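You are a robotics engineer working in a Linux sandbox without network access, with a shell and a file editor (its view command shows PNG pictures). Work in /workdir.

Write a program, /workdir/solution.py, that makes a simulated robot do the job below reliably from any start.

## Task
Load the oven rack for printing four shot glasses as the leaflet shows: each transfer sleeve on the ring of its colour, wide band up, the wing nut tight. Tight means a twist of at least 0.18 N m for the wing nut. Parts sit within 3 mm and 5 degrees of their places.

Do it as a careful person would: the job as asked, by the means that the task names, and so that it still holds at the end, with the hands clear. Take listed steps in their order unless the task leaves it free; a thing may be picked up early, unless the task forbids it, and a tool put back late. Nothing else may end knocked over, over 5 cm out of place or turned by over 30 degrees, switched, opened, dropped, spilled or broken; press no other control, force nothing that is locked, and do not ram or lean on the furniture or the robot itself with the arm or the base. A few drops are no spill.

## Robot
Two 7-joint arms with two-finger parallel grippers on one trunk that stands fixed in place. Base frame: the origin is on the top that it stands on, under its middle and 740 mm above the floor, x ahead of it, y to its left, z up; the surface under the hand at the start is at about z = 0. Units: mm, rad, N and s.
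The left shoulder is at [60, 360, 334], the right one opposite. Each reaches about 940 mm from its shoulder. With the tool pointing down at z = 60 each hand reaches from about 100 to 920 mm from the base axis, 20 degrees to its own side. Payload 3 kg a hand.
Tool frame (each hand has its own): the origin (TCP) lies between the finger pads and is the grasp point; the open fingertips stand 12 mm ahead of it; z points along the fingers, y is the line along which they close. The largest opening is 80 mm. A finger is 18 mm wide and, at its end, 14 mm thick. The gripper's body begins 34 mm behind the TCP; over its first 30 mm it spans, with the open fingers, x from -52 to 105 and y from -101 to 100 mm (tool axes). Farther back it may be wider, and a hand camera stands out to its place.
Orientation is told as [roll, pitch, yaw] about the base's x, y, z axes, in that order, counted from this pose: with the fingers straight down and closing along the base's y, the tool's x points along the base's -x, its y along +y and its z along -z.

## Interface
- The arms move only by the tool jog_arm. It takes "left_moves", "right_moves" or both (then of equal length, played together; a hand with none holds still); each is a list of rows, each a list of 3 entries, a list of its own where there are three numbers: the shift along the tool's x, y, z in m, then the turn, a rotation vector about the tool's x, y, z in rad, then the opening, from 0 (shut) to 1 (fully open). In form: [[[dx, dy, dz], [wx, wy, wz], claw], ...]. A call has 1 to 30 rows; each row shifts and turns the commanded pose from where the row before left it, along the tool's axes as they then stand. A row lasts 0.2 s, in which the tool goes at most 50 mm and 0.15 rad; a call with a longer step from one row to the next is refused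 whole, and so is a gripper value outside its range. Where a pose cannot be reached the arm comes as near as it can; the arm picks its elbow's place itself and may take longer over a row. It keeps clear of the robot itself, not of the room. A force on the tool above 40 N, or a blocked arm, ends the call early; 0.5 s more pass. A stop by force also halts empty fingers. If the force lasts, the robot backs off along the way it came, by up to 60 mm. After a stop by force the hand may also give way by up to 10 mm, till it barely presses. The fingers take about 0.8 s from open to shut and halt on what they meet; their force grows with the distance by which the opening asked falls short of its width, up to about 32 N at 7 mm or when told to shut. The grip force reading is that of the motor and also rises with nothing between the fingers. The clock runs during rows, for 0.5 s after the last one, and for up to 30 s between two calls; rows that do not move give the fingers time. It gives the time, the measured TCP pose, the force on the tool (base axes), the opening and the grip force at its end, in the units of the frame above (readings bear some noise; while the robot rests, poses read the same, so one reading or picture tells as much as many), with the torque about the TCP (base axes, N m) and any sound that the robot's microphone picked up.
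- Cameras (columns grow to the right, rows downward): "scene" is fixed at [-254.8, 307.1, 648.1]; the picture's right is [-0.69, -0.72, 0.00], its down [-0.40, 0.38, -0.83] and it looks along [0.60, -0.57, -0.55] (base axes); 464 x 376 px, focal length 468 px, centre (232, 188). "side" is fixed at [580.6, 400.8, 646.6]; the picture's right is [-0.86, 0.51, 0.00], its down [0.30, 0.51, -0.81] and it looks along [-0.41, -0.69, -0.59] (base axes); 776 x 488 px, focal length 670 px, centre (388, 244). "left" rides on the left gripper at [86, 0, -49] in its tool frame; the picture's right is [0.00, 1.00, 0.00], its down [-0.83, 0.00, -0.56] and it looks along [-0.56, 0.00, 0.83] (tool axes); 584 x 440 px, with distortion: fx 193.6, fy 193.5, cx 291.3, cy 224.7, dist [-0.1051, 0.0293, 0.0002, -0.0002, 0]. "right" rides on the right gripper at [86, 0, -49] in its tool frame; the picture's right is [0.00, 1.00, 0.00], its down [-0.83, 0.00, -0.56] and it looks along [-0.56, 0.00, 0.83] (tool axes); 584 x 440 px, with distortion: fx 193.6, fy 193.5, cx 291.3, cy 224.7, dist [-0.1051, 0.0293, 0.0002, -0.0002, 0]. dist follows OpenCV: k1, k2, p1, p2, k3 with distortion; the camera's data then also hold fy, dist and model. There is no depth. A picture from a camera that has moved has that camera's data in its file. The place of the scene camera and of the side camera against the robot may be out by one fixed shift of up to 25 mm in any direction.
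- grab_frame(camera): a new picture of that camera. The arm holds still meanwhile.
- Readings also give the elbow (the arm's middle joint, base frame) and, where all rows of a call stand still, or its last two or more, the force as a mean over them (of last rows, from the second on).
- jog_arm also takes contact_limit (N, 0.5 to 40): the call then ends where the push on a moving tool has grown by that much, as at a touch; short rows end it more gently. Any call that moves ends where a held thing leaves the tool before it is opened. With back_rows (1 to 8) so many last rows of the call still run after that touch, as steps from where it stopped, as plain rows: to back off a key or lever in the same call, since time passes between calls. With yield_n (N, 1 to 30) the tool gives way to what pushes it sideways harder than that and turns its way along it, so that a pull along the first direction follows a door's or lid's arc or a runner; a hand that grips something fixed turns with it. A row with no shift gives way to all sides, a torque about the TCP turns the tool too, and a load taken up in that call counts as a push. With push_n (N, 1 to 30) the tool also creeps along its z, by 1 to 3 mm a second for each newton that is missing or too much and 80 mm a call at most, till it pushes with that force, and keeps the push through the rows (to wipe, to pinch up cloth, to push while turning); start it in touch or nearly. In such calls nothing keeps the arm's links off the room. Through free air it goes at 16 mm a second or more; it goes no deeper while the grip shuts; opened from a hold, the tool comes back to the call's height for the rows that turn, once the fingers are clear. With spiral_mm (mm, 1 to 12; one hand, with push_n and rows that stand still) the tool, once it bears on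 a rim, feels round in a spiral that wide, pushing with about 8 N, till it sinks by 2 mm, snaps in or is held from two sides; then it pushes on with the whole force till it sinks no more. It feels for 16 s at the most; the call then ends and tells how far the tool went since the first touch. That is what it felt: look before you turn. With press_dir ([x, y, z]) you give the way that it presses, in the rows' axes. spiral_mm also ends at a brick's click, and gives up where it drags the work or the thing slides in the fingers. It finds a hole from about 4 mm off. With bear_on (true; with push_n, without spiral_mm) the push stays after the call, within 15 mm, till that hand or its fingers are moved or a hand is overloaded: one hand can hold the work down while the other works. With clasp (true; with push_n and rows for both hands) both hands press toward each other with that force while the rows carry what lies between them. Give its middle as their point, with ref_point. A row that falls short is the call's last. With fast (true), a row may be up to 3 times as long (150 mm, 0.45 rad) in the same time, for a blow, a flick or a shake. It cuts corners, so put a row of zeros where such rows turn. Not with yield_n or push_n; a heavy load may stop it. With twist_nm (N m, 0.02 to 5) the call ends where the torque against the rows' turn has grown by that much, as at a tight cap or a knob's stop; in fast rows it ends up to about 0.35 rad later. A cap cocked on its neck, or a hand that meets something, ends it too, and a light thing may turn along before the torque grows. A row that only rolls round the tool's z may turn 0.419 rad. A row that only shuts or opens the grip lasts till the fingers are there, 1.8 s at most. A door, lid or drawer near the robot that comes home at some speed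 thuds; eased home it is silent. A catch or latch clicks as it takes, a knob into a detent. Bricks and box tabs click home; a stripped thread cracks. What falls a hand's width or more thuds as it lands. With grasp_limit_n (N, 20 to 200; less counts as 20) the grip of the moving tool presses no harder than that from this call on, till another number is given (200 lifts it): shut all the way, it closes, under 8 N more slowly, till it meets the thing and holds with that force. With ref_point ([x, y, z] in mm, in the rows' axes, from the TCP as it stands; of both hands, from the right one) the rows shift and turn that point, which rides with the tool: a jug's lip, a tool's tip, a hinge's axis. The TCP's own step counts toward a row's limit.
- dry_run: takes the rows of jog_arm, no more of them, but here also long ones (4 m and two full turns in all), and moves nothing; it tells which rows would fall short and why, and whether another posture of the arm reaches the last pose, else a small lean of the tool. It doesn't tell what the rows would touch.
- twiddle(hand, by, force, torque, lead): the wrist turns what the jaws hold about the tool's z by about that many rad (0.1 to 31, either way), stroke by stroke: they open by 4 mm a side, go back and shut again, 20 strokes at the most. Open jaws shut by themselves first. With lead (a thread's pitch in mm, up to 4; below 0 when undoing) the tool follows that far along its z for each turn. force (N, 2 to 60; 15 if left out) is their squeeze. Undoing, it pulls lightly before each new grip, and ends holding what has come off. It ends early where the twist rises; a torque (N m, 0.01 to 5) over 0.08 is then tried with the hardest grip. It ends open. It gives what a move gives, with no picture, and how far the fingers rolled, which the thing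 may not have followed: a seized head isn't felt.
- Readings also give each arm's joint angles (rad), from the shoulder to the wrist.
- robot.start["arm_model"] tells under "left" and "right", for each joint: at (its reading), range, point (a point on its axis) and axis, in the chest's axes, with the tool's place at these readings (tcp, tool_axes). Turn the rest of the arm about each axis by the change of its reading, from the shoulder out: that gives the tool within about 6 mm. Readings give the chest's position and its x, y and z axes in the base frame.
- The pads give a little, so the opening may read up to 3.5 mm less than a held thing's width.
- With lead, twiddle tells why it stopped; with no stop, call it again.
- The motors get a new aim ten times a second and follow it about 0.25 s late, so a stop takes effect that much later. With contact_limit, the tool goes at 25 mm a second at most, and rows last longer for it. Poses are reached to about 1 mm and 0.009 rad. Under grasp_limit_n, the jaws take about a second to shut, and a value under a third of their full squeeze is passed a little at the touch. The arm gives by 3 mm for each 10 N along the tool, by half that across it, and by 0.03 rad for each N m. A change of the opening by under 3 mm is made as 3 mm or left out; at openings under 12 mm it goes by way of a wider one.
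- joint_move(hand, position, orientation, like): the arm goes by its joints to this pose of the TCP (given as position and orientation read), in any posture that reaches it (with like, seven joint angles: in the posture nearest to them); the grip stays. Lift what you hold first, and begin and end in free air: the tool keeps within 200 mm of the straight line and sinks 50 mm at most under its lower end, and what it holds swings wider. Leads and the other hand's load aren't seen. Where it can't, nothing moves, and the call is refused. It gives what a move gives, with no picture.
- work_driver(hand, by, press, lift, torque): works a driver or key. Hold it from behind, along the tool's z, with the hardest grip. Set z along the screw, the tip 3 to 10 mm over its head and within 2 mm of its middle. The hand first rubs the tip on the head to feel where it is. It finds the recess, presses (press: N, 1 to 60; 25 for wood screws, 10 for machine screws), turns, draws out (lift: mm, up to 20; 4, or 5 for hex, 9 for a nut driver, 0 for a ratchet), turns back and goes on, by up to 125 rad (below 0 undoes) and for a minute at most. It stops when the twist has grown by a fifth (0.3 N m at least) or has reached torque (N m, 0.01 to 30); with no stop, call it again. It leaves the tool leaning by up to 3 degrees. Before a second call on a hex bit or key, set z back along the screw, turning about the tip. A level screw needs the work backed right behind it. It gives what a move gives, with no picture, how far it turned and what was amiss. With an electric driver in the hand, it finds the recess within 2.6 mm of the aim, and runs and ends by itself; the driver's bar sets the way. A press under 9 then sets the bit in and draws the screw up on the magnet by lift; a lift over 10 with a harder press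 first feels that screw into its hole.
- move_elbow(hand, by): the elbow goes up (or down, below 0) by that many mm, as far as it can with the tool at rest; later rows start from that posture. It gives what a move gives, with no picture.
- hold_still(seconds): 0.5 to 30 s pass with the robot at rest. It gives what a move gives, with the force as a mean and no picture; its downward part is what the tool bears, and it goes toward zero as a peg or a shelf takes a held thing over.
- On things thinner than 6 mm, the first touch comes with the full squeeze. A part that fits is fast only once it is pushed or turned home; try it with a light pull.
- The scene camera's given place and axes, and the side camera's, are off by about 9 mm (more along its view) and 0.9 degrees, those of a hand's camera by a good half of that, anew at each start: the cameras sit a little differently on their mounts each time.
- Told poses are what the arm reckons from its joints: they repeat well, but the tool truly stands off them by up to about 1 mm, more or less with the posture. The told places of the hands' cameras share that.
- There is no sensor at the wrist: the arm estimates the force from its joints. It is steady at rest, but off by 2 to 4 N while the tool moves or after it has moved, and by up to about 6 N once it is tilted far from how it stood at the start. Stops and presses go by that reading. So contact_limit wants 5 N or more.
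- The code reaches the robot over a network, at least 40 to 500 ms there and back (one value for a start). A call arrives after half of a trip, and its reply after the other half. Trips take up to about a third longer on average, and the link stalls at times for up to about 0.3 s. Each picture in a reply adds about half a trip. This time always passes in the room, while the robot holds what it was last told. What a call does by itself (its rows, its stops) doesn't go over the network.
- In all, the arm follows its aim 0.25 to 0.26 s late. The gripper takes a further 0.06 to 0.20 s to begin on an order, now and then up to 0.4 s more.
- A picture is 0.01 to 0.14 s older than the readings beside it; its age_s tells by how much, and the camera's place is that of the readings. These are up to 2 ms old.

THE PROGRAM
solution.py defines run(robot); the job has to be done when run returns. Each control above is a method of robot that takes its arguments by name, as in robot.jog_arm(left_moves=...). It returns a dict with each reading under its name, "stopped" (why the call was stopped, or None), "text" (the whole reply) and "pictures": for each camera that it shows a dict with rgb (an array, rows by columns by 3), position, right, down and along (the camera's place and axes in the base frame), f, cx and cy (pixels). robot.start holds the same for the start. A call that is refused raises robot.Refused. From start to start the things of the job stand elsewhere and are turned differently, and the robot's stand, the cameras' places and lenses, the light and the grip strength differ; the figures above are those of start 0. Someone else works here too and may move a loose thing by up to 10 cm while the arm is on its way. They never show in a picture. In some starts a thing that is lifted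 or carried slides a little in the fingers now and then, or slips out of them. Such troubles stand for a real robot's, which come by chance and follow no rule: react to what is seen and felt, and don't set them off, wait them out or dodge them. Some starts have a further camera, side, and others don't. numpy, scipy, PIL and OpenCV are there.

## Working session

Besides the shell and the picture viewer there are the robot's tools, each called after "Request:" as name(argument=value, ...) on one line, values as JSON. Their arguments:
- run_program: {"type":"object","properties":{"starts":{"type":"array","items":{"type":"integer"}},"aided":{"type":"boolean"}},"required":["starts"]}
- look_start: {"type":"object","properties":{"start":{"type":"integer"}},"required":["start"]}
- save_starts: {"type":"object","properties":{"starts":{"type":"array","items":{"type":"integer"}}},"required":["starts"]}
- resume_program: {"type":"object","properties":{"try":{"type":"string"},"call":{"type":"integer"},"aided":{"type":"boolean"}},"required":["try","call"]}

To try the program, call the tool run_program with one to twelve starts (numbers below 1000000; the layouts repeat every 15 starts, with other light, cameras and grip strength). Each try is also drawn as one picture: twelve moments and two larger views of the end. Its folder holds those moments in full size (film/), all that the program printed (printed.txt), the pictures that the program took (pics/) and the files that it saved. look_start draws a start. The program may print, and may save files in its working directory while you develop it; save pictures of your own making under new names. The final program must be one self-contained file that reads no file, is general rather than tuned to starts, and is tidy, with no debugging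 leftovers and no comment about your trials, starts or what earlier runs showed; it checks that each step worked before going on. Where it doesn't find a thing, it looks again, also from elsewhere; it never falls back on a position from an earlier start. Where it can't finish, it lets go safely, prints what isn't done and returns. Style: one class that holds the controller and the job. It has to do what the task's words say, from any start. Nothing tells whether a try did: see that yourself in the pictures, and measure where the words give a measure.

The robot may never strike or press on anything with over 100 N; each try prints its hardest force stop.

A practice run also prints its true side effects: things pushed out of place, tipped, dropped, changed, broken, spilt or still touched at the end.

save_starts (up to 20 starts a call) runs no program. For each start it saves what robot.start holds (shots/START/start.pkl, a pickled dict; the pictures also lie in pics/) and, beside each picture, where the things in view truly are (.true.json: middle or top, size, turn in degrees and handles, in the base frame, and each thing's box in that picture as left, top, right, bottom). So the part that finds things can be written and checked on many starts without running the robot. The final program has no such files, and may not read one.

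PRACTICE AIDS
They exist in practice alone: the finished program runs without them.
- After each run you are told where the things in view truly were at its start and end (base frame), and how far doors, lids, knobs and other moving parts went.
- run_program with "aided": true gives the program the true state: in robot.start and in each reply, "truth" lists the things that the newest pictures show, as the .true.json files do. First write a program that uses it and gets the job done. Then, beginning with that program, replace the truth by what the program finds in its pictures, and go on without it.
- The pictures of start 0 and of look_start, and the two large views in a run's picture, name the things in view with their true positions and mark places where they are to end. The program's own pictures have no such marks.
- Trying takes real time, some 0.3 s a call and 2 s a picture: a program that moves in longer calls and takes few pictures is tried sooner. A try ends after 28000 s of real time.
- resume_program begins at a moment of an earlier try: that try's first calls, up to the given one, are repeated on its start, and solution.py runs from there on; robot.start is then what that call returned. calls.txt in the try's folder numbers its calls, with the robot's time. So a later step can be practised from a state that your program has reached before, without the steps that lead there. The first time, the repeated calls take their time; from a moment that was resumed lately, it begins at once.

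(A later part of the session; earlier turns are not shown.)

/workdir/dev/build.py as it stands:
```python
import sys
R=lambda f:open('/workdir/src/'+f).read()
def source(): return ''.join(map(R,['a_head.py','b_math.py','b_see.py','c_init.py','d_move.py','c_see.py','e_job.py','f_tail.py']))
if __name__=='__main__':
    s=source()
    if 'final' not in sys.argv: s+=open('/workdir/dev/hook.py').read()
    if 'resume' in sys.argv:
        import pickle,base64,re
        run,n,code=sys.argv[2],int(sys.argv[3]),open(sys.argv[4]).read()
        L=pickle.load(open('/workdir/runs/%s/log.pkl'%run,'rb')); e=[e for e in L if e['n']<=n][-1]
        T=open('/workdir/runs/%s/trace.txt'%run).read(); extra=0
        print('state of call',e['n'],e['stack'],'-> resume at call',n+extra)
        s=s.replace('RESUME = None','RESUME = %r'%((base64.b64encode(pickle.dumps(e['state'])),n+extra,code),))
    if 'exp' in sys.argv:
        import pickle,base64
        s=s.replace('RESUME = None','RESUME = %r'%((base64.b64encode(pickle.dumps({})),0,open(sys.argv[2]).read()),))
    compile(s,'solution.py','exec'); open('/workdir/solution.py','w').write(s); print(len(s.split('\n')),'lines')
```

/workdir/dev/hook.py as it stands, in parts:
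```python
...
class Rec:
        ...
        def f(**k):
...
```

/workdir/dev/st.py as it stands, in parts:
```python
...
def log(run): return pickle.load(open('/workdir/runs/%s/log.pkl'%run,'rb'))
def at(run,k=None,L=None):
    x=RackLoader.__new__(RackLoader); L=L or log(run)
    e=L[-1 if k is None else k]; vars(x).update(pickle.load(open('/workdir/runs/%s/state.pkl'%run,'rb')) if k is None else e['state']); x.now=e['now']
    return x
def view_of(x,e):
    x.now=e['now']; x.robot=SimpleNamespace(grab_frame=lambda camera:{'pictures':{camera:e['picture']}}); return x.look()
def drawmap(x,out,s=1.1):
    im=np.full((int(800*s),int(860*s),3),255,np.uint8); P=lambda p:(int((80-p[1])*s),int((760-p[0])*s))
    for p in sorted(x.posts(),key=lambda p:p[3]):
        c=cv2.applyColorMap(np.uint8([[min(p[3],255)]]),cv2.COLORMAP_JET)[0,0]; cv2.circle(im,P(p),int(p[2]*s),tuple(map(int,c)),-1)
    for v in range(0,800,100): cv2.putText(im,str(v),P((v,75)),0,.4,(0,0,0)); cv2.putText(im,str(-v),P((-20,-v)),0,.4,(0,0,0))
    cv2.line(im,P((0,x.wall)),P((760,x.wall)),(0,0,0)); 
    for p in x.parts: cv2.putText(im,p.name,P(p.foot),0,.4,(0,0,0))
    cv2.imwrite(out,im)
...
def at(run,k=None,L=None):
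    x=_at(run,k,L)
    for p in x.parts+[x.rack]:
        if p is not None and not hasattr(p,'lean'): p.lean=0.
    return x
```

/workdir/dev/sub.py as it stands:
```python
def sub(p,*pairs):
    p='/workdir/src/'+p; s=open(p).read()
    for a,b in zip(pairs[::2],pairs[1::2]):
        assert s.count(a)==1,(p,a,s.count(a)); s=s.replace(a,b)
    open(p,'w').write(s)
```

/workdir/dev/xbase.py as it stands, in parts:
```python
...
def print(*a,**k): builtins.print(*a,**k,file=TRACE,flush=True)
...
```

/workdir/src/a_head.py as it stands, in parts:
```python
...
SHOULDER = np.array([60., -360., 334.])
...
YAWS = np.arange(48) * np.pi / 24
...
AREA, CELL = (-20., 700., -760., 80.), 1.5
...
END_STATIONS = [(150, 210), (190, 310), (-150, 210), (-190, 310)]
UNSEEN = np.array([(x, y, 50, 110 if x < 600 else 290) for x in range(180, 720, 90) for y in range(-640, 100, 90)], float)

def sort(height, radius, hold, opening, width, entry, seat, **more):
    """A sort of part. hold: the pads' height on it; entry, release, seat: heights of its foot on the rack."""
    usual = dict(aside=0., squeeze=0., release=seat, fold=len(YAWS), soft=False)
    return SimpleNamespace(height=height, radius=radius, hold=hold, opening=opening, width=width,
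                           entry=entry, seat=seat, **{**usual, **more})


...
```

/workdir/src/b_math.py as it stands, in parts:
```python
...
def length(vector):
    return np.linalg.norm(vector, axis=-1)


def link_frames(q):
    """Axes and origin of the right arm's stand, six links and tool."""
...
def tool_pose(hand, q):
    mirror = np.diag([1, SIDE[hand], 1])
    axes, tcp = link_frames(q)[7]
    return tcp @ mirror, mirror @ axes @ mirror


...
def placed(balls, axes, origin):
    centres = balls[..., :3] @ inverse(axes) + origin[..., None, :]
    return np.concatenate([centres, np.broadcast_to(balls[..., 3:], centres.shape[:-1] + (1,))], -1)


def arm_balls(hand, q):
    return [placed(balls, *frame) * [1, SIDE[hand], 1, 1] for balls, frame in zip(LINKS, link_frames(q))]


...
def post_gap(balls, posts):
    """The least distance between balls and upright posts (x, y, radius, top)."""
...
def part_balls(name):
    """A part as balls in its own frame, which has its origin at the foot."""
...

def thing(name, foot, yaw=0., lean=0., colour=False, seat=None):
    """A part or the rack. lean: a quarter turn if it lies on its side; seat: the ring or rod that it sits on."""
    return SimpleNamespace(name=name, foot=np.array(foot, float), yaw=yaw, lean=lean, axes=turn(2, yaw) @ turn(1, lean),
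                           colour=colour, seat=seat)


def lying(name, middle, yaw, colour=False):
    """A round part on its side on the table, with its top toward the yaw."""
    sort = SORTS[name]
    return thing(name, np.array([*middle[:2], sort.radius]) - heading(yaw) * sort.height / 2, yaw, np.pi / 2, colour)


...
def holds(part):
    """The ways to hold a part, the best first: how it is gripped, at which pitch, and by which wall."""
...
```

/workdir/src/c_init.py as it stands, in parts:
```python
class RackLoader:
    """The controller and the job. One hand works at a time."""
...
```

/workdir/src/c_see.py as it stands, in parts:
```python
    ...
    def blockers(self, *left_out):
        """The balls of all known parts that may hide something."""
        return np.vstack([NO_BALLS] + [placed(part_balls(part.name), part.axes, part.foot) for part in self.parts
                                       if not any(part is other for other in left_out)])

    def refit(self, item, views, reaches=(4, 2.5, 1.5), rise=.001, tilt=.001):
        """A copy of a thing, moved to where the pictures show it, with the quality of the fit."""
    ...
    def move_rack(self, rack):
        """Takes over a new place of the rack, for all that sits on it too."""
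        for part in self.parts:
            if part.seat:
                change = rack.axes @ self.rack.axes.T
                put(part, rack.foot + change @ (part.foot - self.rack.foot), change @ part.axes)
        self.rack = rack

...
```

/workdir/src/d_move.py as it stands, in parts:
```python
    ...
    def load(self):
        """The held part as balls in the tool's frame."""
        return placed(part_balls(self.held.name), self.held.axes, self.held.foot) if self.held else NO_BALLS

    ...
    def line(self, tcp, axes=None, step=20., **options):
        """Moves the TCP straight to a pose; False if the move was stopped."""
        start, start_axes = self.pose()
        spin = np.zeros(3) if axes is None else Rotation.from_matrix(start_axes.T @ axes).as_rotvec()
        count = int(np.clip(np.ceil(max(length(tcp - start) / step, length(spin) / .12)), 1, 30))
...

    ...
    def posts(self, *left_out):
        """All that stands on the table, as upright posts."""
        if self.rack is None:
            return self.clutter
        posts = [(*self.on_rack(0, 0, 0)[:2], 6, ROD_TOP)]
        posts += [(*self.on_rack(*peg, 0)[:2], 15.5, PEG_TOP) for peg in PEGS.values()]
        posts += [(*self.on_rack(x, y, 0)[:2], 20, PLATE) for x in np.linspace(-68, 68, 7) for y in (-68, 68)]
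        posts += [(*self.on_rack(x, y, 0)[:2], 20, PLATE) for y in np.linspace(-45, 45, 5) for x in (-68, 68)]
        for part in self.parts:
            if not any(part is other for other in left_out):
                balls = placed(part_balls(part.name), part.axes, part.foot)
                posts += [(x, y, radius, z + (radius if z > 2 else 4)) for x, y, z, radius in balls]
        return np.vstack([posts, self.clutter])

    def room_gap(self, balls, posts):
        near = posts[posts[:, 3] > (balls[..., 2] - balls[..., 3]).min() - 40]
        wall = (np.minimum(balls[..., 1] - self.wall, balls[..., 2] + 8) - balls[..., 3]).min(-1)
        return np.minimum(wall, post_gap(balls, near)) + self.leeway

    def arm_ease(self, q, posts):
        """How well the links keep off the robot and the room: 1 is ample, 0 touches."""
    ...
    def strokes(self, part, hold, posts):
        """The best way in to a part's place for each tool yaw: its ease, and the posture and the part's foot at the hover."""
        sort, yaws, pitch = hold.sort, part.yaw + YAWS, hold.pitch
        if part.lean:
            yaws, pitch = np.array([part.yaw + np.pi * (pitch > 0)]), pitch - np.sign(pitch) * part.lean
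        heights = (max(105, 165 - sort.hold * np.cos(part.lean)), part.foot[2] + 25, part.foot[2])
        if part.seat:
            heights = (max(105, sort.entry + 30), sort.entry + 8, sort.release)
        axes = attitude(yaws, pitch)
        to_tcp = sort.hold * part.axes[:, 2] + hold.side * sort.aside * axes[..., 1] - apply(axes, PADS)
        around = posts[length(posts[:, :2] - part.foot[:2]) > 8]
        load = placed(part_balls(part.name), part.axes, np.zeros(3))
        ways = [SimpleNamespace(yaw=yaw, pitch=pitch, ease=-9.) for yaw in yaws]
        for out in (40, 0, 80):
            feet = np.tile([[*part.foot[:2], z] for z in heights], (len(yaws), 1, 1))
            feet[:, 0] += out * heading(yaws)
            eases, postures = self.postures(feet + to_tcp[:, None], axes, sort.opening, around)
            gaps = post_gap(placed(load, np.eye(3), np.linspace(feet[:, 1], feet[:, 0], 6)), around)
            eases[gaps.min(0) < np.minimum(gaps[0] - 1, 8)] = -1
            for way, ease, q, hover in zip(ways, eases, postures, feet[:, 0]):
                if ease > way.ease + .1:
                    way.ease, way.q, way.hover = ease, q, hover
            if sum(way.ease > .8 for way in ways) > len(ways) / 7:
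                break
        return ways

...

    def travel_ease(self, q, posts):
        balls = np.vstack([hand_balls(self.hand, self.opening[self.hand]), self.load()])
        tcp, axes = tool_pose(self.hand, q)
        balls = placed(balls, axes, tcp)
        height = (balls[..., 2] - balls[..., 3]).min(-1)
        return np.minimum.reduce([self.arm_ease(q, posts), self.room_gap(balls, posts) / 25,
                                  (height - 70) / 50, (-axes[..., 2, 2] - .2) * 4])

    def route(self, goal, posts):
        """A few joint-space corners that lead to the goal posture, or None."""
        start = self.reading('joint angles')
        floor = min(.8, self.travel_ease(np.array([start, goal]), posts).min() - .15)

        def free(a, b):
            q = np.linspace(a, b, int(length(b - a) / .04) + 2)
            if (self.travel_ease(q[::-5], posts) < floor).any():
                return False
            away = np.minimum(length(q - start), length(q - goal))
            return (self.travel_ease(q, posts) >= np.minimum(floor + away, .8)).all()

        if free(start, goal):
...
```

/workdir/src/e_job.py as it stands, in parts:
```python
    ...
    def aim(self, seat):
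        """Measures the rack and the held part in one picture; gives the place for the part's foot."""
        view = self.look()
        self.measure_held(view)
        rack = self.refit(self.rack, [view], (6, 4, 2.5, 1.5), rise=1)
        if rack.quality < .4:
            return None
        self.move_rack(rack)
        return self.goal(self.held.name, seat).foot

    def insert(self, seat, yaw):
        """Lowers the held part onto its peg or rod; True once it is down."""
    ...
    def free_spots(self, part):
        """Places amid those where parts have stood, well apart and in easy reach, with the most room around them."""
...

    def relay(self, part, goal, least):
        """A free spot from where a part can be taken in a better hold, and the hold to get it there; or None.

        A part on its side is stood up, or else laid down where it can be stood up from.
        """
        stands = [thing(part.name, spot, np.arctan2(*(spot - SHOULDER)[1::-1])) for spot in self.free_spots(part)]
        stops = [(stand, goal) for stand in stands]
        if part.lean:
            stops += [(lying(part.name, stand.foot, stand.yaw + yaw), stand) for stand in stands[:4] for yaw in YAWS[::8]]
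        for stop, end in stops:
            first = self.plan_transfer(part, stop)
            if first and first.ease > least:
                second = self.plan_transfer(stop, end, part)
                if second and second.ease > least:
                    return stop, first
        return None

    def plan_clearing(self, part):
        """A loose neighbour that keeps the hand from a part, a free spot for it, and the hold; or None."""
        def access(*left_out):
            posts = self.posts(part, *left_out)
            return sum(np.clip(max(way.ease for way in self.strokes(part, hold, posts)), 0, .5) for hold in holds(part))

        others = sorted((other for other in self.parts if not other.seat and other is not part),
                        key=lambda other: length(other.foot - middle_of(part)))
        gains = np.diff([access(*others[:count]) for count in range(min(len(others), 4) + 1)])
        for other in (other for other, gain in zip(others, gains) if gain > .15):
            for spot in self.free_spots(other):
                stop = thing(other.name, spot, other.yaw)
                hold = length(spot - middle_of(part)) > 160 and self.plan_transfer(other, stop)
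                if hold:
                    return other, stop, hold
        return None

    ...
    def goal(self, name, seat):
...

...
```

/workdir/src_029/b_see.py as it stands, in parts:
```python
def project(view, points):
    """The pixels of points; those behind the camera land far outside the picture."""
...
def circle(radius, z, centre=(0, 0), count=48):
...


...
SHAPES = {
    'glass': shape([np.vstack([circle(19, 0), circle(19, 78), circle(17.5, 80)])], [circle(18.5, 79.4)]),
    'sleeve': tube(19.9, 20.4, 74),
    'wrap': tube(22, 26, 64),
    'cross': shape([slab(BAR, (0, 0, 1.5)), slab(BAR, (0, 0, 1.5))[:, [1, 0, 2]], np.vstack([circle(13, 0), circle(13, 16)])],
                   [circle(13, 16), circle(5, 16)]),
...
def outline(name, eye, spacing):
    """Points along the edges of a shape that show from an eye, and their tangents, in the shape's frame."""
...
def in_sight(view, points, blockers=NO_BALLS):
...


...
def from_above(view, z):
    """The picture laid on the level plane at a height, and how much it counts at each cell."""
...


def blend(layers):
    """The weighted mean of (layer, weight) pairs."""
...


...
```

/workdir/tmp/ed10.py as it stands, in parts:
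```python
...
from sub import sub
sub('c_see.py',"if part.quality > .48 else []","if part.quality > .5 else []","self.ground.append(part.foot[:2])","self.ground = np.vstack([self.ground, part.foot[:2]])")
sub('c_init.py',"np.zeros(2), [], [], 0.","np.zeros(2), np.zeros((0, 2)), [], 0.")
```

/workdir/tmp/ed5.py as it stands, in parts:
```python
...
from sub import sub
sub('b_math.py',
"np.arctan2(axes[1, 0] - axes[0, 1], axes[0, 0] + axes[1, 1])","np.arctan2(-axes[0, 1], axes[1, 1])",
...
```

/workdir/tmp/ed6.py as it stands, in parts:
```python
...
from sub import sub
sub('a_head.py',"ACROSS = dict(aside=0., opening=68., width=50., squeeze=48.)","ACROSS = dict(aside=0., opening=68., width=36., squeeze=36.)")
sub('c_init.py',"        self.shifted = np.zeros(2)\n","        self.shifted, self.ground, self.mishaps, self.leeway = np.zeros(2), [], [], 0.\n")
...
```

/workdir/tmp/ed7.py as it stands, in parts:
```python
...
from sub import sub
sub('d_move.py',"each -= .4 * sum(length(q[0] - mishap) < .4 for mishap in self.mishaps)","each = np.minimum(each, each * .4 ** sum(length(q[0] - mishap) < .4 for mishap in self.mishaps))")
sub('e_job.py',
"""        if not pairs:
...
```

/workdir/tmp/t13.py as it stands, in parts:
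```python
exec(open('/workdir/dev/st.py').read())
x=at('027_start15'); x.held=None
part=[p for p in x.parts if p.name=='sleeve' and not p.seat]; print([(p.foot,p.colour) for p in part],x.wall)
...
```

View /workdir/tmp/o.png

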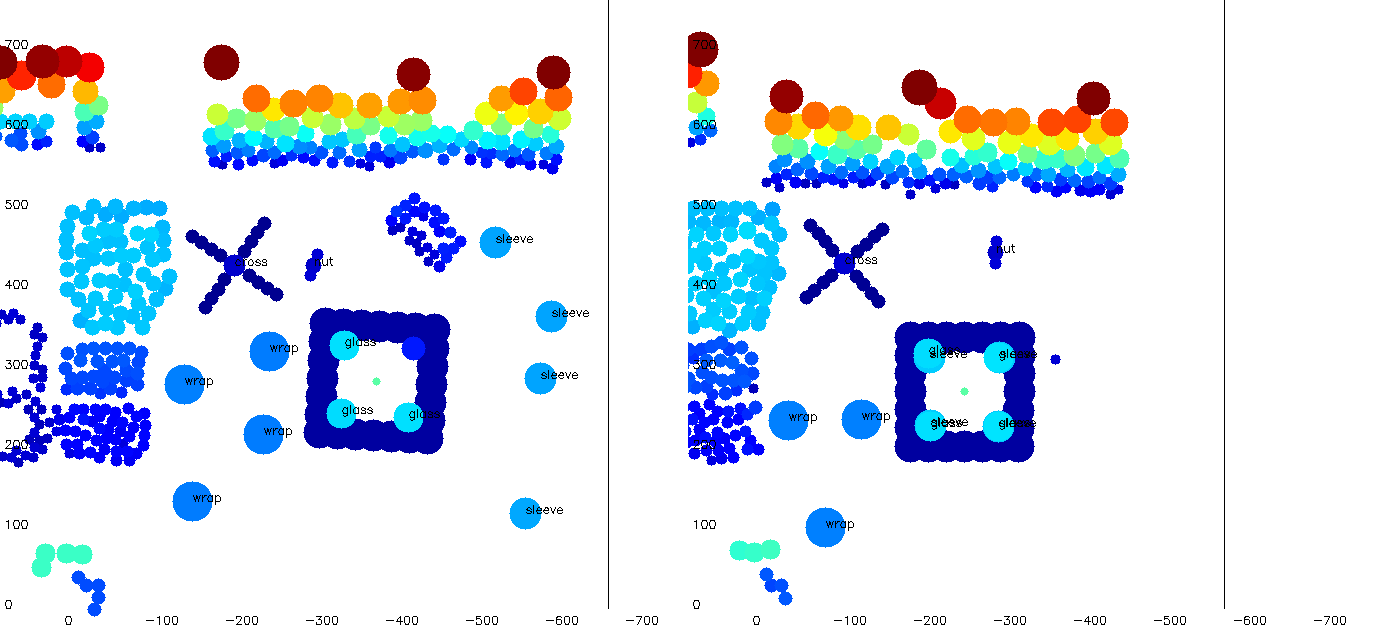

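```bash
cd /workdir; grep -E "#23[01] " runs/031_start12/trace.txt | cut -c1-520; ls runs/031_start12/film | head -20; python - <<'E'
exec(open('/workdir/dev/st.py').read())
q=np.array([-0.9, 0.8, 1.4, 1.6, -0.5, 1.6, 0.6]); print([f[1].round() for f in link_frames(q)][4:])
E
```

```text
      #230 joint r t394 [627.7, -247.9, 336.8] [12, 19, 2] F [-2.2, -2.0, 1.1] Tz -0.14 w 53.4 0.0 q [-0.9, 0.8, 1.4, 1.6, -0.5, 1.6, 0.6]  STOP stopped (right hand): the force on the tool passed its limit at 40 N (the readings are from after the stop); the commanded pose is now the measured on {'the right wrist leant on something, up to 92 N': '', 'hardest press of base, trunk or arm so far': '48 N'}
      #231 joint r t396 [481.3, -410.4, 208.6] [3, 28, 0] F [0.5, 3.5, -0.5] Tz 0.15 w 53.4 0.1 q [-1.3, 0.3, 1.3, 2.2, -0.3, 1.3, 0.1]   {'the right wrist leant on something, up to 21 N': '', 'hardest press of base, trunk or arm so far': '48 N'}
00_0s.png
01_48s.png
02_72s.png
03_109s.png
04_187s.png
05_233s.png
06_300s.png
07_393s.png
08_505s.png
09_672s.png
10_847s.png
11_1017s.png
[array([ 271., -495.,  544.]), array([ 629., -334.,  547.]), array([ 629., -334.,  547.]), array([ 640., -254.,  337.])]
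```

View /workdir/start0/pics/000_scene.png

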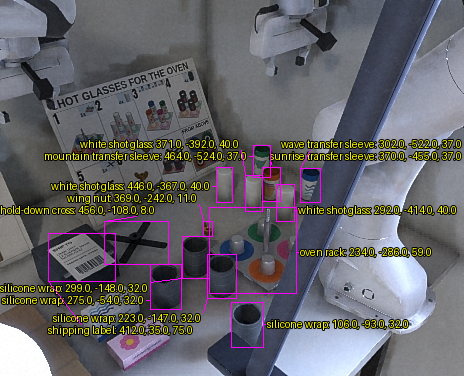

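```bash
cd /workdir; cat > tmp/t18.py <<'E'
exec(open('/workdir/dev/st.py').read())
import glob
L=log('031_start12'); 
import re
q=np.array([-0.9, 0.8, 1.4, 1.6, -0.5, 1.6, 0.6]); B=np.vstack(arm_balls('right',q)[4:7]); print('wrist max x',(B[:,0]+B[:,3]).max(), tool_pose('right',q)[0])
AREA=(400.,900.,-760.,80.); ims=[]
for run in ('031_start12','031_start2','031_start11','031_start14','027_start15'):
    L=log(run); k=[k for k,e in enumerate(L) if 'fetch' in e['stack']][0]; x=at(run,k,L); x.held=None
    views=[view_of(x,e) for e in L[:8]]
    im=blend([from_above(v,0) for v in views]); im=(im*150/np.median(im[im>0])).clip(0,255).astype(np.uint8)[::-1,::-1,::-1].copy()
    for v in range(500,900,50): cv2.putText(im,str(v),(0,int((900-v)/CELL)),0,.4,(0,0,255)); cv2.line(im,(30,int((900-v)/CELL)),(40,int((900-v)/CELL)),(0,0,255))
    ims.append(im)
ims.append(ims[0]*0)
cv2.imwrite('/workdir/tmp/o.png',np.vstack([np.hstack(ims[i:i+2]) for i in (0,2,4)]))
E
python tmp/t18.py
```

```text
wrist max x 762.9277256204348 [ 640.2  -254.2   336.63]
```

View /workdir/tmp/o.png

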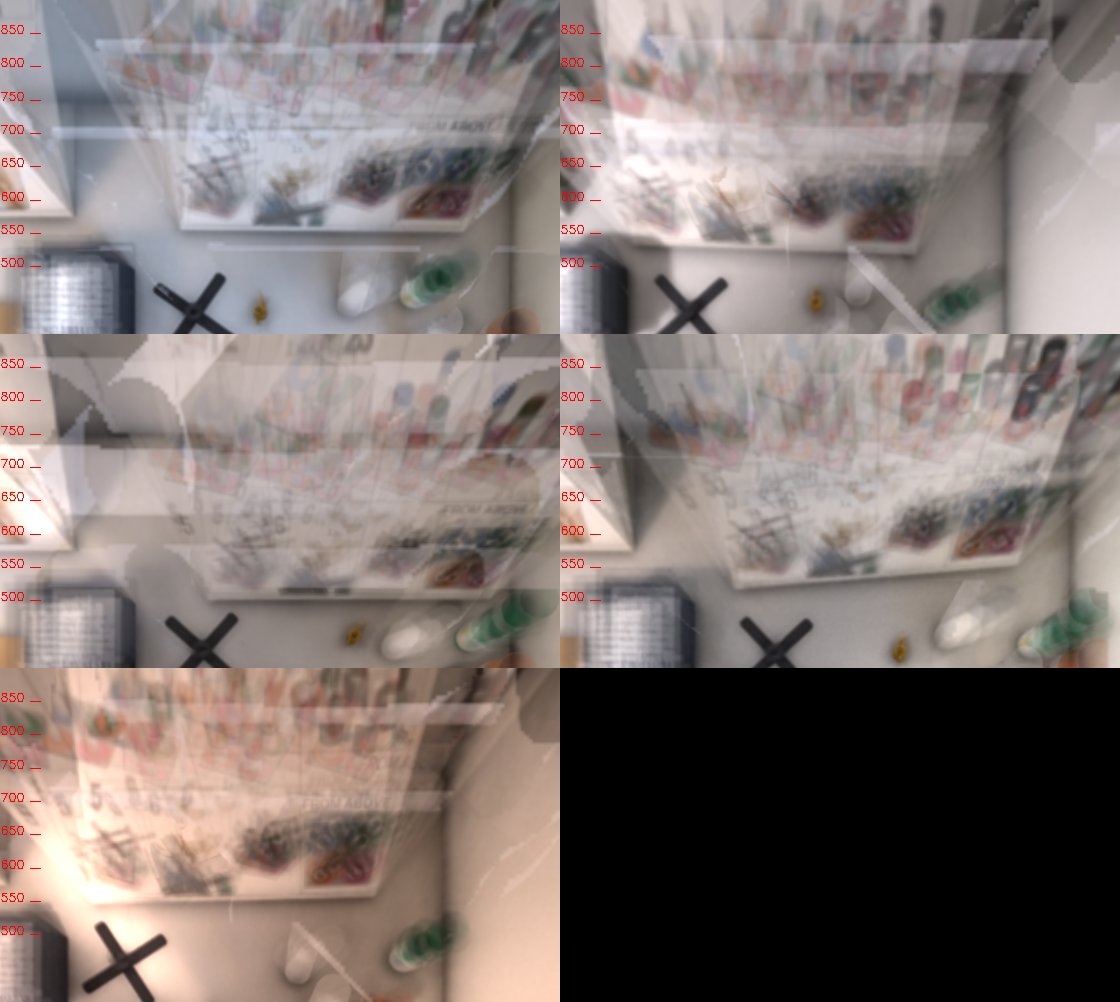

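```bash
cd /workdir; python - <<'E'
import cv2,numpy as np,glob,json
print(sorted(glob.glob('shots/*'))[:20])
a=cv2.imread('runs/031_start12/film/07_393s.png'); print(a.shape); cv2.imwrite('tmp/o.png',a)
seen={}
for f in glob.glob('shots/*/pics/*.true.json')+glob.glob('shots/*/*.true.json'):
    T=json.load(open(f)); T=T if isinstance(T,list) else T.get('things',T)
    for t in T:
        if 'centre' in t and t['centre'][1]>-100 and not any(w in t['name'] for w in('wrap','cross')): seen.setdefault(t['name'],set()).add((tuple(t['centre']),tuple(t.get('foot_top_z',()))))
for k,v in seen.items(): print(k,sorted(v)[:4])
E
```

```text
['shots/0', 'shots/1', 'shots/10', 'shots/11', 'shots/12', 'shots/13', 'shots/14', 'shots/2', 'shots/3', 'shots/4', 'shots/5', 'shots/6', 'shots/7', 'shots/8', 'shots/9']
(400, 640, 3)
shipping label [((412.0, -65.0, 75.0), (75.0, 76.0)), ((412.0, 35.0, 75.0), (75.0, 76.0))]
label feeder [((438.0, -65.0, 38.0), (0.0, 75.0))]
leaflet [((658.0, 175.0, 139.0), (0.0, 277.0))]
```

View /workdir/tmp/o.png

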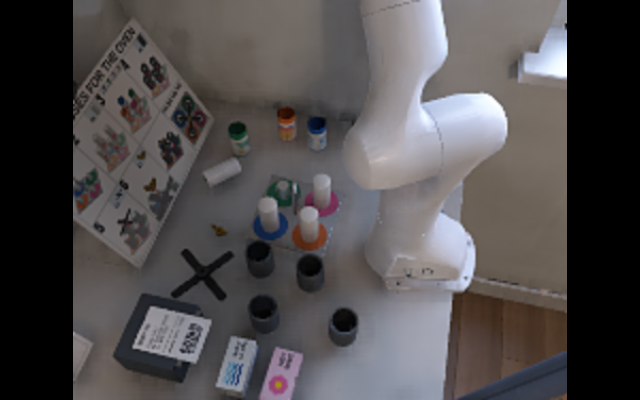

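```bash
cd /workdir; cat > tmp/t19.py <<'E'
exec(open('/workdir/dev/st.py').read())
run,n=sys.argv[1],int(sys.argv[2])
L=log(run); k=[k for k,e in enumerate(L) if e['n']==n][0]; x=at(run,k,L); v=view_of(x,L[k]); im=v.rgb[...,::-1].clip(0,255).astype(np.uint8); im=cv2.resize(im,None,fx=1.6,fy=1.6)
P,T=outline('rack',(v.eye-x.rack.foot)@x.rack.axes,.01); P=x.rack.foot+P@x.rack.axes.T; ok=in_sight(v,P,x.blockers())
for p,o in zip(project(v,P),ok): cv2.circle(im,tuple(map(int,p*1.6)),1,(0,255,0) if o else (0,0,255),-1)
print(ok.sum(),len(ok)); cv2.imwrite('/workdir/tmp/o.png',im)
E
python tmp/t19.py 031_start14 188
```

```text
58 325
```

View /workdir/tmp/o.png

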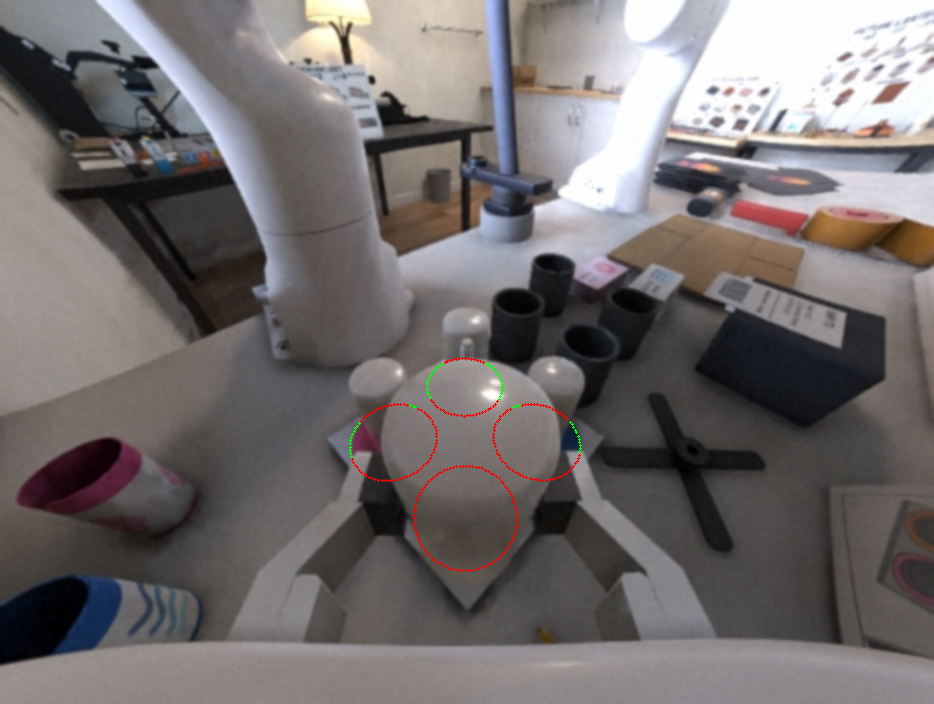

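```bash
cd /workdir; cat > tmp/t20.py <<'E'
exec(open('/workdir/dev/st.py').read())
import collections
R=collections.defaultdict(list)
for run in sys.argv[1:]:
    L=log(run)
    for k,e in enumerate(L):
        if e['stack'][-1:]==['aim']:
            x=RackLoader.__new__(RackLoader); vars(x).update(e['state']); x.now=e['now']
            for p in x.parts+[x.rack]: p.lean=getattr(p,'lean',0.)
            v=view_of(x,e); P=x.rack.foot+np.vstack(SHAPES['rack'].rims)@x.rack.axes.T
            f=x.refit(x.rack,[v],(6,4,2.5,1.5),rise=1); pitch=round(np.degrees(e['now']['right_orientation'][1])/10)*10
            R[x.held.name,pitch].append((in_sight(v,P,x.blockers()).mean(),f.quality,length((f.foot-x.rack.foot)[:2])))
for k in sorted(R):
    a=np.array(R[k]); print(k,len(a),'share',a[:,0].min().round(2),np.median(a[:,0]).round(2),'q',a[:,1].min().round(2),np.median(a[:,1]).round(2),'shift',np.median(a[:,2]).round(1),a[:,2].max().round(1))
E
python tmp/t20.py 031_start14 031_start9 031_start12 031_start2 027_start21 027_start17 027_start23
```

```text
('cross', 30) 10 share 0.39 0.46 q 0.73 0.79 shift 0.2 0.5
('glass', -60) 13 share 0.63 0.74 q 0.77 0.81 shift 0.2 1.3
('glass', 30) 42 share 0.66 0.73 q 0.84 0.89 shift 0.3 1.1
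('glass', 40) 27 share 0.65 0.74 q 0.84 0.87 shift 0.2 0.5
('glass', 50) 8 share 0.69 0.74 q 0.85 0.87 shift 0.2 0.8
('glass', 80) 2 share 0.2 0.21 q 0.3 0.3 shift 4.3 4.8
('nut', 30) 5 share 0.43 0.56 q 0.75 0.82 shift 0.2 0.3
('nut', 40) 1 share 0.45 0.45 q 0.78 0.78 shift 0.2 0.2
('sleeve', -60) 2 share 0.45 0.46 q 0.87 0.88 shift 0.7 1.2
('sleeve', 30) 54 share 0.64 0.74 q 0.85 0.89 shift 0.2 1.7
('sleeve', 40) 36 share 0.51 0.57 q 0.83 0.86 shift 0.2 0.6
('sleeve', 80) 4 share 0.31 0.39 q 0.59 0.63 shift 0.3 0.7
('wrap', 30) 72 share 0.3 0.59 q 0.76 0.85 shift 0.3 0.9
('wrap', 40) 12 share 0.19 0.27 q 0.59 0.68 shift 0.3 1.1
```

```bash
cd /workdir; cat > tmp/ed11.py <<'E'
import sys,re; sys.path.insert(0,'/workdir/dev')
from sub import sub
sub('d_move.py',
'''        wall = (np.minimum(balls[..., 1] - self.wall, balls[..., 2] + 8) - balls[..., 3]).min(-1)
        return np.minimum(wall, post_gap(balls, near)) + self.leeway
''','''        bounds = np.minimum.reduce([AREA[1] + 25 - balls[..., 0], balls[..., 1] - self.wall, balls[..., 2] + 8])
        return np.minimum((bounds - balls[..., 3]).min(-1), post_gap(balls, near)) + self.leeway
''',
'''        return np.minimum.reduce([self.arm_ease(q, posts), self.room_gap(balls, posts) / 25,
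                                  (height - 70) / 50, (-axes[..., 2, 2] - .2) * 4])
''','''        return np.stack([self.arm_ease(q, posts), self.room_gap(balls, posts) / 25,
                         (height - 70) / 50, (-axes[..., 2, 2] - .2) * 4], -1)
''',
'''    def travel_ease(self, q, posts):
''','''    def travel_ease(self, q, posts):
        """The ease of the arm, of the hand with its load, of their height and of the hand's tilt."""
''',
"floor = min(.8, self.travel_ease(np.array([start, goal]), posts).min() - .15)","floors = self.travel_ease(np.array([start, goal]), posts) - .15",
'''            if (self.travel_ease(q[::-5], posts) < floor).any():
                return False
            away = np.minimum(length(q - start), length(q - goal))
            return (self.travel_ease(q, posts) >= np.minimum(floor + away, .8)).all()
''','''            least = np.minimum(*(np.minimum(floor + length(q - end)[:, None], .8) for floor, end in zip(floors, (start, goal))))
            return all((self.travel_ease(q[::step], posts) >= least[::step]).all() for step in (-5, 1))
''',
"        return np.vstack([posts, self.clutter])","        return np.vstack([posts, self.clutter, BEYOND])")
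sub('a_head.py',"UNSEEN =","# Posts that stand in for what has not been looked at yet, and for what lies beyond the searched area.\nBEYOND = np.array([(230, 250, 170, 100), (450, 250, 170, 100), (720, 200, 130, 290), (720, 400, 130, 290)], float)\nUNSEEN =")
sub('e_job.py',
'''        if rack.quality < .4:
            return None
        self.move_rack(rack)
''','''        rings = self.rack.foot + np.vstack(SHAPES['rack'].rims) @ self.rack.axes.T
        if rack.quality > .4:
            self.move_rack(rack)
        elif in_sight(view, rings, self.blockers()).mean() > .25:
            return None
''',
'''gives the place for the part's foot."""''','''gives the place for the part's foot, or None if the rack is gone."""''')
E
python tmp/ed11.py; cat > tmp/t21.py <<'E'
exec(open('/workdir/dev/st.py').read())
for run,k in (('031_start11',None),):
    x=at(run,k); x.held=None; part=[p for p in x.parts if p.lean][0]; drawmap(x,'/workdir/tmp/o.png',.9)
    for x.leeway in (0,4):
        print([(round(np.degrees(h.pitch)),h.sort.hold,round(float(max(w.ease for w in x.strokes(part,h,x.posts(part)))),1)) for h in holds(part)])
    x.leeway=0; spots=x.free_spots(part); print([s[:2].tolist() for s in spots])
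    for s in spots:
        stand=thing('glass',s,np.arctan2(*(s - SHOULDER)[1::-1]))
        print(s[:2],[ (round(np.degrees(h.pitch)),round(float(e),1)) for h in holds(part) for e in [max(w.ease for w in x.strokes(stand,h,x.posts(part)))] if e>0])
E
python tmp/t21.py
```

```text
[(68, 64.0, -1.0), (78, 64.0, -1.0), (-50, 64.0, -1.0), (-56, 64.0, -1.0), (88, 64.0, -1.0), (-48, 52.0, -1.0), (80, 48.0, -1.0), (105, 40.0, 1.2), (-75, 40.0, -1.0), (105, 16.0, 0.2), (-90, 16.0, 0.3), (124, 16.0, 0.1), (-105, 16.0, 0.2)]
[(68, 64.0, -1.0), (78, 64.0, -1.0), (-50, 64.0, -1.0), (-56, 64.0, -1.0), (88, 64.0, -1.0), (-48, 52.0, -1.0), (80, 48.0, -1.0), (105, 40.0, 1.3), (-75, 40.0, -1.0), (105, 16.0, 0.7), (-90, 16.0, 0.8), (124, 16.0, 0.6), (-105, 16.0, 0.7)]
[[235.0, -535.0], [430.0, -535.0], [430.0, -385.0], [430.0, -340.0], [430.0, -295.0], [340.0, -520.0], [295.0, -520.0], [190.0, -595.0], [175.0, -550.0], [385.0, -520.0], [460.0, -505.0], [370.0, -235.0]]
[ 235. -535.] [(-50, 0.7), (-56, 0.1)]
[ 430. -535.] [(-50, 1.1), (-56, 0.4), (-48, 0.1)]
[ 430. -385.] [(68, 0.6), (-50, 1.0), (-56, 0.4), (-48, 0.1)]
[ 430. -340.] []
[ 430. -295.] [(68, 0.3), (-50, 0.4), (-56, 0.1), (-48, 0.2)]
[ 340. -520.] [(68, 0.4), (-50, 0.7), (-56, 0.2), (-48, 0.3)]
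[ 295. -520.] [(-50, 0.8), (-56, 0.3)]
[ 190. -595.] [(-50, 0.4), (-56, 0.4), (-48, 0.3)]
[ 175. -550.] [(-50, 1.3), (-56, 0.9), (-48, 0.8)]
[ 385. -520.] [(68, 1.1), (78, 0.6), (-50, 0.9), (-56, 0.4), (-48, 0.7)]
[ 460. -505.] [(-50, 1.2), (-56, 0.7), (-48, 0.8)]
[ 370. -235.] [(-50, 0.7)]
```

View /workdir/tmp/o.png

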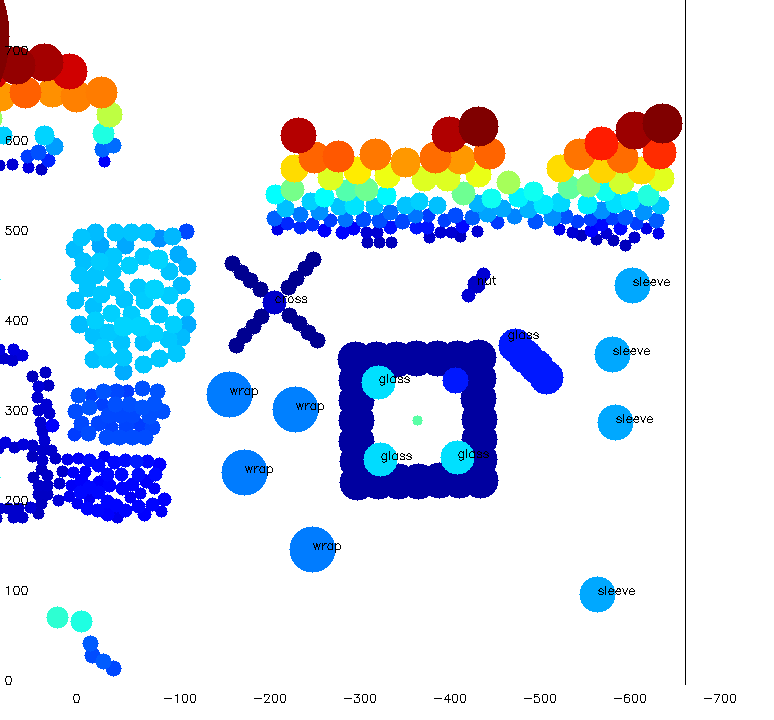

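```bash
cd /workdir; cat > tmp/ed12.py <<'E'
import sys,re; sys.path.insert(0,'/workdir/dev')
from sub import sub
sub('e_job.py',
'''        if part.lean:
            stops += [(lying(part.name, stand.foot, stand.yaw + yaw), stand) for stand in stands[:4] for yaw in YAWS[::8]]
''','''        posts = self.posts(part)
        if not stands or self.access(part, holds(part), posts) <= least / 2:
            return None
        if part.lean:
            upright = max(stands, key=lambda stand: self.access(stand, holds(part)[:4], posts))
            beds = [lying(part.name, stand.foot, yaw) for stand in stands for yaw in YAWS[::4]]
            stops += [(bed, upright) for bed in beds if self.room_gap(balls_of(bed), posts) > 5]
''',
'''    def relay(self, part, goal, least):''','''    def access(self, part, options, posts):
        """How well the hand gets at a part, summed over some holds."""
        return sum(np.clip(max(way.ease for way in self.strokes(part, hold, posts)), 0, .5) for hold in options)

    def relay(self, part, goal, least):''',
'''        def access(*left_out):
            posts = self.posts(part, *left_out)
            return sum(np.clip(max(way.ease for way in self.strokes(part, hold, posts)), 0, .5) for hold in holds(part))

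''','',
"np.diff([access(*others[:count]) for count in range(min(len(others), 4) + 1)])","np.diff([self.access(part, holds(part), self.posts(part, *others[:count])) for count in range(5)])")
for f in ('d_move.py','c_see.py'):
    s=open('/workdir/src/'+f).read()
    s=s.replace("placed(part_balls(part.name), part.axes, part.foot)","balls_of(part)").replace("placed(part_balls(self.held.name), self.held.axes, self.held.foot)","balls_of(self.held)")
    open('/workdir/src/'+f,'w').write(s)
sub('b_math.py','def thing(','''def balls_of(part):
    return placed(part_balls(part.name), part.axes, part.foot)


def thing(''')
E
python tmp/ed12.py; cat > tmp/t21.py <<'E'
exec(open('/workdir/dev/st.py').read())
x=at('031_start11'); x.held=None; part=[p for p in x.parts if p.lean][0]
for x.leeway in (0,2):
    t=time.time(); r=x.relay(part,x.goal('glass','green'),0); print(r and (r[0].foot,r[0].yaw,r[0].lean,r[1].pitch,r[1].ease),time.time()-t)
E
python tmp/t21.py; n=870; sed -n "$((n-14)),${n}p" runs/031_start9/trace.txt | sed -E 's/ +/ /g' | cut -c1-170;  n=1289; sed -n "$((n-12)),${n}p" runs/031_start14/trace.txt | sed -E 's/ +/ /g' | cut -c1-170; python dev/tr.py 031_start12 414 418 all | cut -c1-170 | sed -E 's/ +/ /g'
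```

```text
None 39.10574269294739
(array([ 470., -295.,   19.]), np.float64(3.141592653589793), 1.5707963267948966, np.float64(1.8325957145940461), np.float64(1.2729438629544003)) 29.57009220123291
 #389 jog_a r t626 [200.3, -578.4, 174.3] [0, 42, 23] F [-1.2, 0.5, -1.5] Tz 0.34 w 55.7 0.1 
 #390 pic [118]
 < refit <sleeve:orange [ 160.3 -595.42 0. ] y-157> [view] [6 4 2.50 1.50] = <sleeve:orange [ 160.02 -595.4 -0. ] y-157 q0.60>
 < sight <sleeve:orange [ 160.02 -595.4 -0. ] y-157> = True
 #391 jog_a r t628 [163.0, -594.3, 95.2] [0, 42, 23] F [-0.4, 0.4, 0.3] Tz 0.21 w 55.7 0.1 
 #392 pic [119]
 TRUTH sunrise transfer sleeve [189.0, -548.0, 37.0] yaw -119.0 tilt 0 [0.0, 74.0]
 < refit <sleeve:orange [ 160.02 -595.4 -0. ] y-157> [view] [6 4 2.50 1.50] = <sleeve:orange [ 161.14 -596.44 -0. ] y-157 q0.11>
 < sight <sleeve:orange [ 160.02 -595.4 -0. ] y-157> = False
 #393 jog_a r t629 [163.0, -594.1, 95.3] [0, 42, 23] F [-0.4, 0.4, 0.2] Tz 0.2 w 55.7 0.0 
 #394 jog_a r t630 [163.0, -594.1, 95.3] [0, 42, 24] F [-0.2, 0.1, -0.1] Tz 0.16 w 55.7 0.0 
 #395 jog_a r t632 [201.2, -577.7, 175.0] [0, 42, 23] F [-1.0, -0.6, -2.6] Tz 0.36 w 55.7 0.2 
 < fetch = False (6s)
 #396 jog_a r t632 [201.1, -577.8, 174.6] [0, 42, 23] F [-1.2, -0.3, -2.5] Tz 0.41 w 55.7 0.0 
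 < transfer = False (6s)
 #611 joint r t1024 [484.5, -379.7, 197.1] [32, 42, -67] F [-0.6, 1.3, 1.3] Tz -0.21 w 18.0 0.1 q [-1.8, -0.3, 1.4, 2.6, 1.3, 1.3, 0.1] {'hardest press of base, trunk or 
 #612 joint r t1027 [214.4, -159.4, 140.2] [-14, 30, -45] F [-0.1, 1.4, -0.5] Tz -0.06 w 18.0 0.0 q [-0.5, -0.7, 1.3, 2.9, 1.1, 1.4, 0.5] {'hardest press of base, trunk o
 #613 joint r t1029 [320.0, -221.8, 170.3] [0, -2, -74] F [-1.3, 0.2, 0.9] Tz -0.08 w 18.0 0.1 q [-0.6, -1.3, 1.3, 2.9, 1.3, 1.3, 0.9] {'hardest press of base, trunk or a
 #614 jog_a r t1030 [319.9, -221.8, 170.2] [0, -2, -74] F [-1.1, -0.1, 0.8] Tz -0.08 w 67.9 0.1 {'hardest press of base, trunk or arm so far': '109 N'}
 #615 pic [201]
 < refit <wrap [ 323.48 -232.56 26. ] y106 tilt90.0 q0.51> [view] [6 4 2.50 1.50] = <wrap [ 321.63 -232.37 26. ] y106 tilt90.0 q0.25>
 < sight <wrap [ 323.48 -232.56 26. ] y106 tilt90.0 q0.51> = False
 #616 jog_a r t1031 [319.9, -221.8, 170.2] [0, -2, -74] F [-1.2, 0.0, 0.9] Tz -0.08 w 67.9 0.0 {'hardest press of base, trunk or arm so far': '109 N'}
 #617 jog_a r t1032 [319.8, -222.0, 170.0] [0, -2, -73] F [-1.2, 0.8, 0.8] Tz -0.04 w 67.9 0.0 {'hardest press of base, trunk or arm so far': '109 N'}
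 #618 jog_a r t1032 [320.2, -220.5, 169.9] [0, -2, -73] F [-1.3, 0.4, -0.2] Tz -0.06 w 67.9 0.1 {'hardest press of base, trunk or arm so far': '109 N'}
 < fetch = False (5s)
 #619 jog_a r t1033 [320.2, -220.5, 169.9] [0, -2, -73] F [-1.1, 0.5, -0.1] Tz -0.06 w 67.9 0.0 {'hardest press of base, trunk or arm so far': '109 N'}
 < transfer = False (5s)
 #414 jog_a r t686 [456.2, -545.7, 25.0] [1, -12, 45] F [0.6, 1.0, 1.7] Tz 0.03 w 56.0 0.0 {'contact_limit': 7} {'hardest press of base, trunk or arm so far': '48 N'} 
 #415 jog_a r t687 [456.1, -545.8, 25.0] [1, -12, 45] F [0.5, 1.0, 1.6] Tz 0.0 w 41.0 5.5 {'hardest press of base, trunk or arm so far': '48 N'} 
 #416 jog_a r t688 [455.8, -545.8, 50.5] [0, -12, 46] F [0.4, 0.3, 2.1] Tz -0.04 w 41.3 0.0 {'hardest press of base, trunk or arm so far': '48 N'} 
 #417 jog_a r t689 [457.9, -544.6, 54.7] [0, -12, 46] F [0.7, -0.1, -0.2] Tz 0.14 w 38.1 0.2 STOP row 1 (right hand): the held thing left the tool; the commanded pose is 
 < fetch = False (6s) 
 #418 jog_a r t690 [457.7, -544.7, 54.4] [0, -12, 46] F [1.1, 0.0, -0.7] Tz 0.13 w 56.3 0.0 {'hardest press of base, trunk or arm so far': '48 N'} 
 < transfer = False (6s) 
 < load_next sleeve [green] = False (9s) 
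 > survey sleeve 
```

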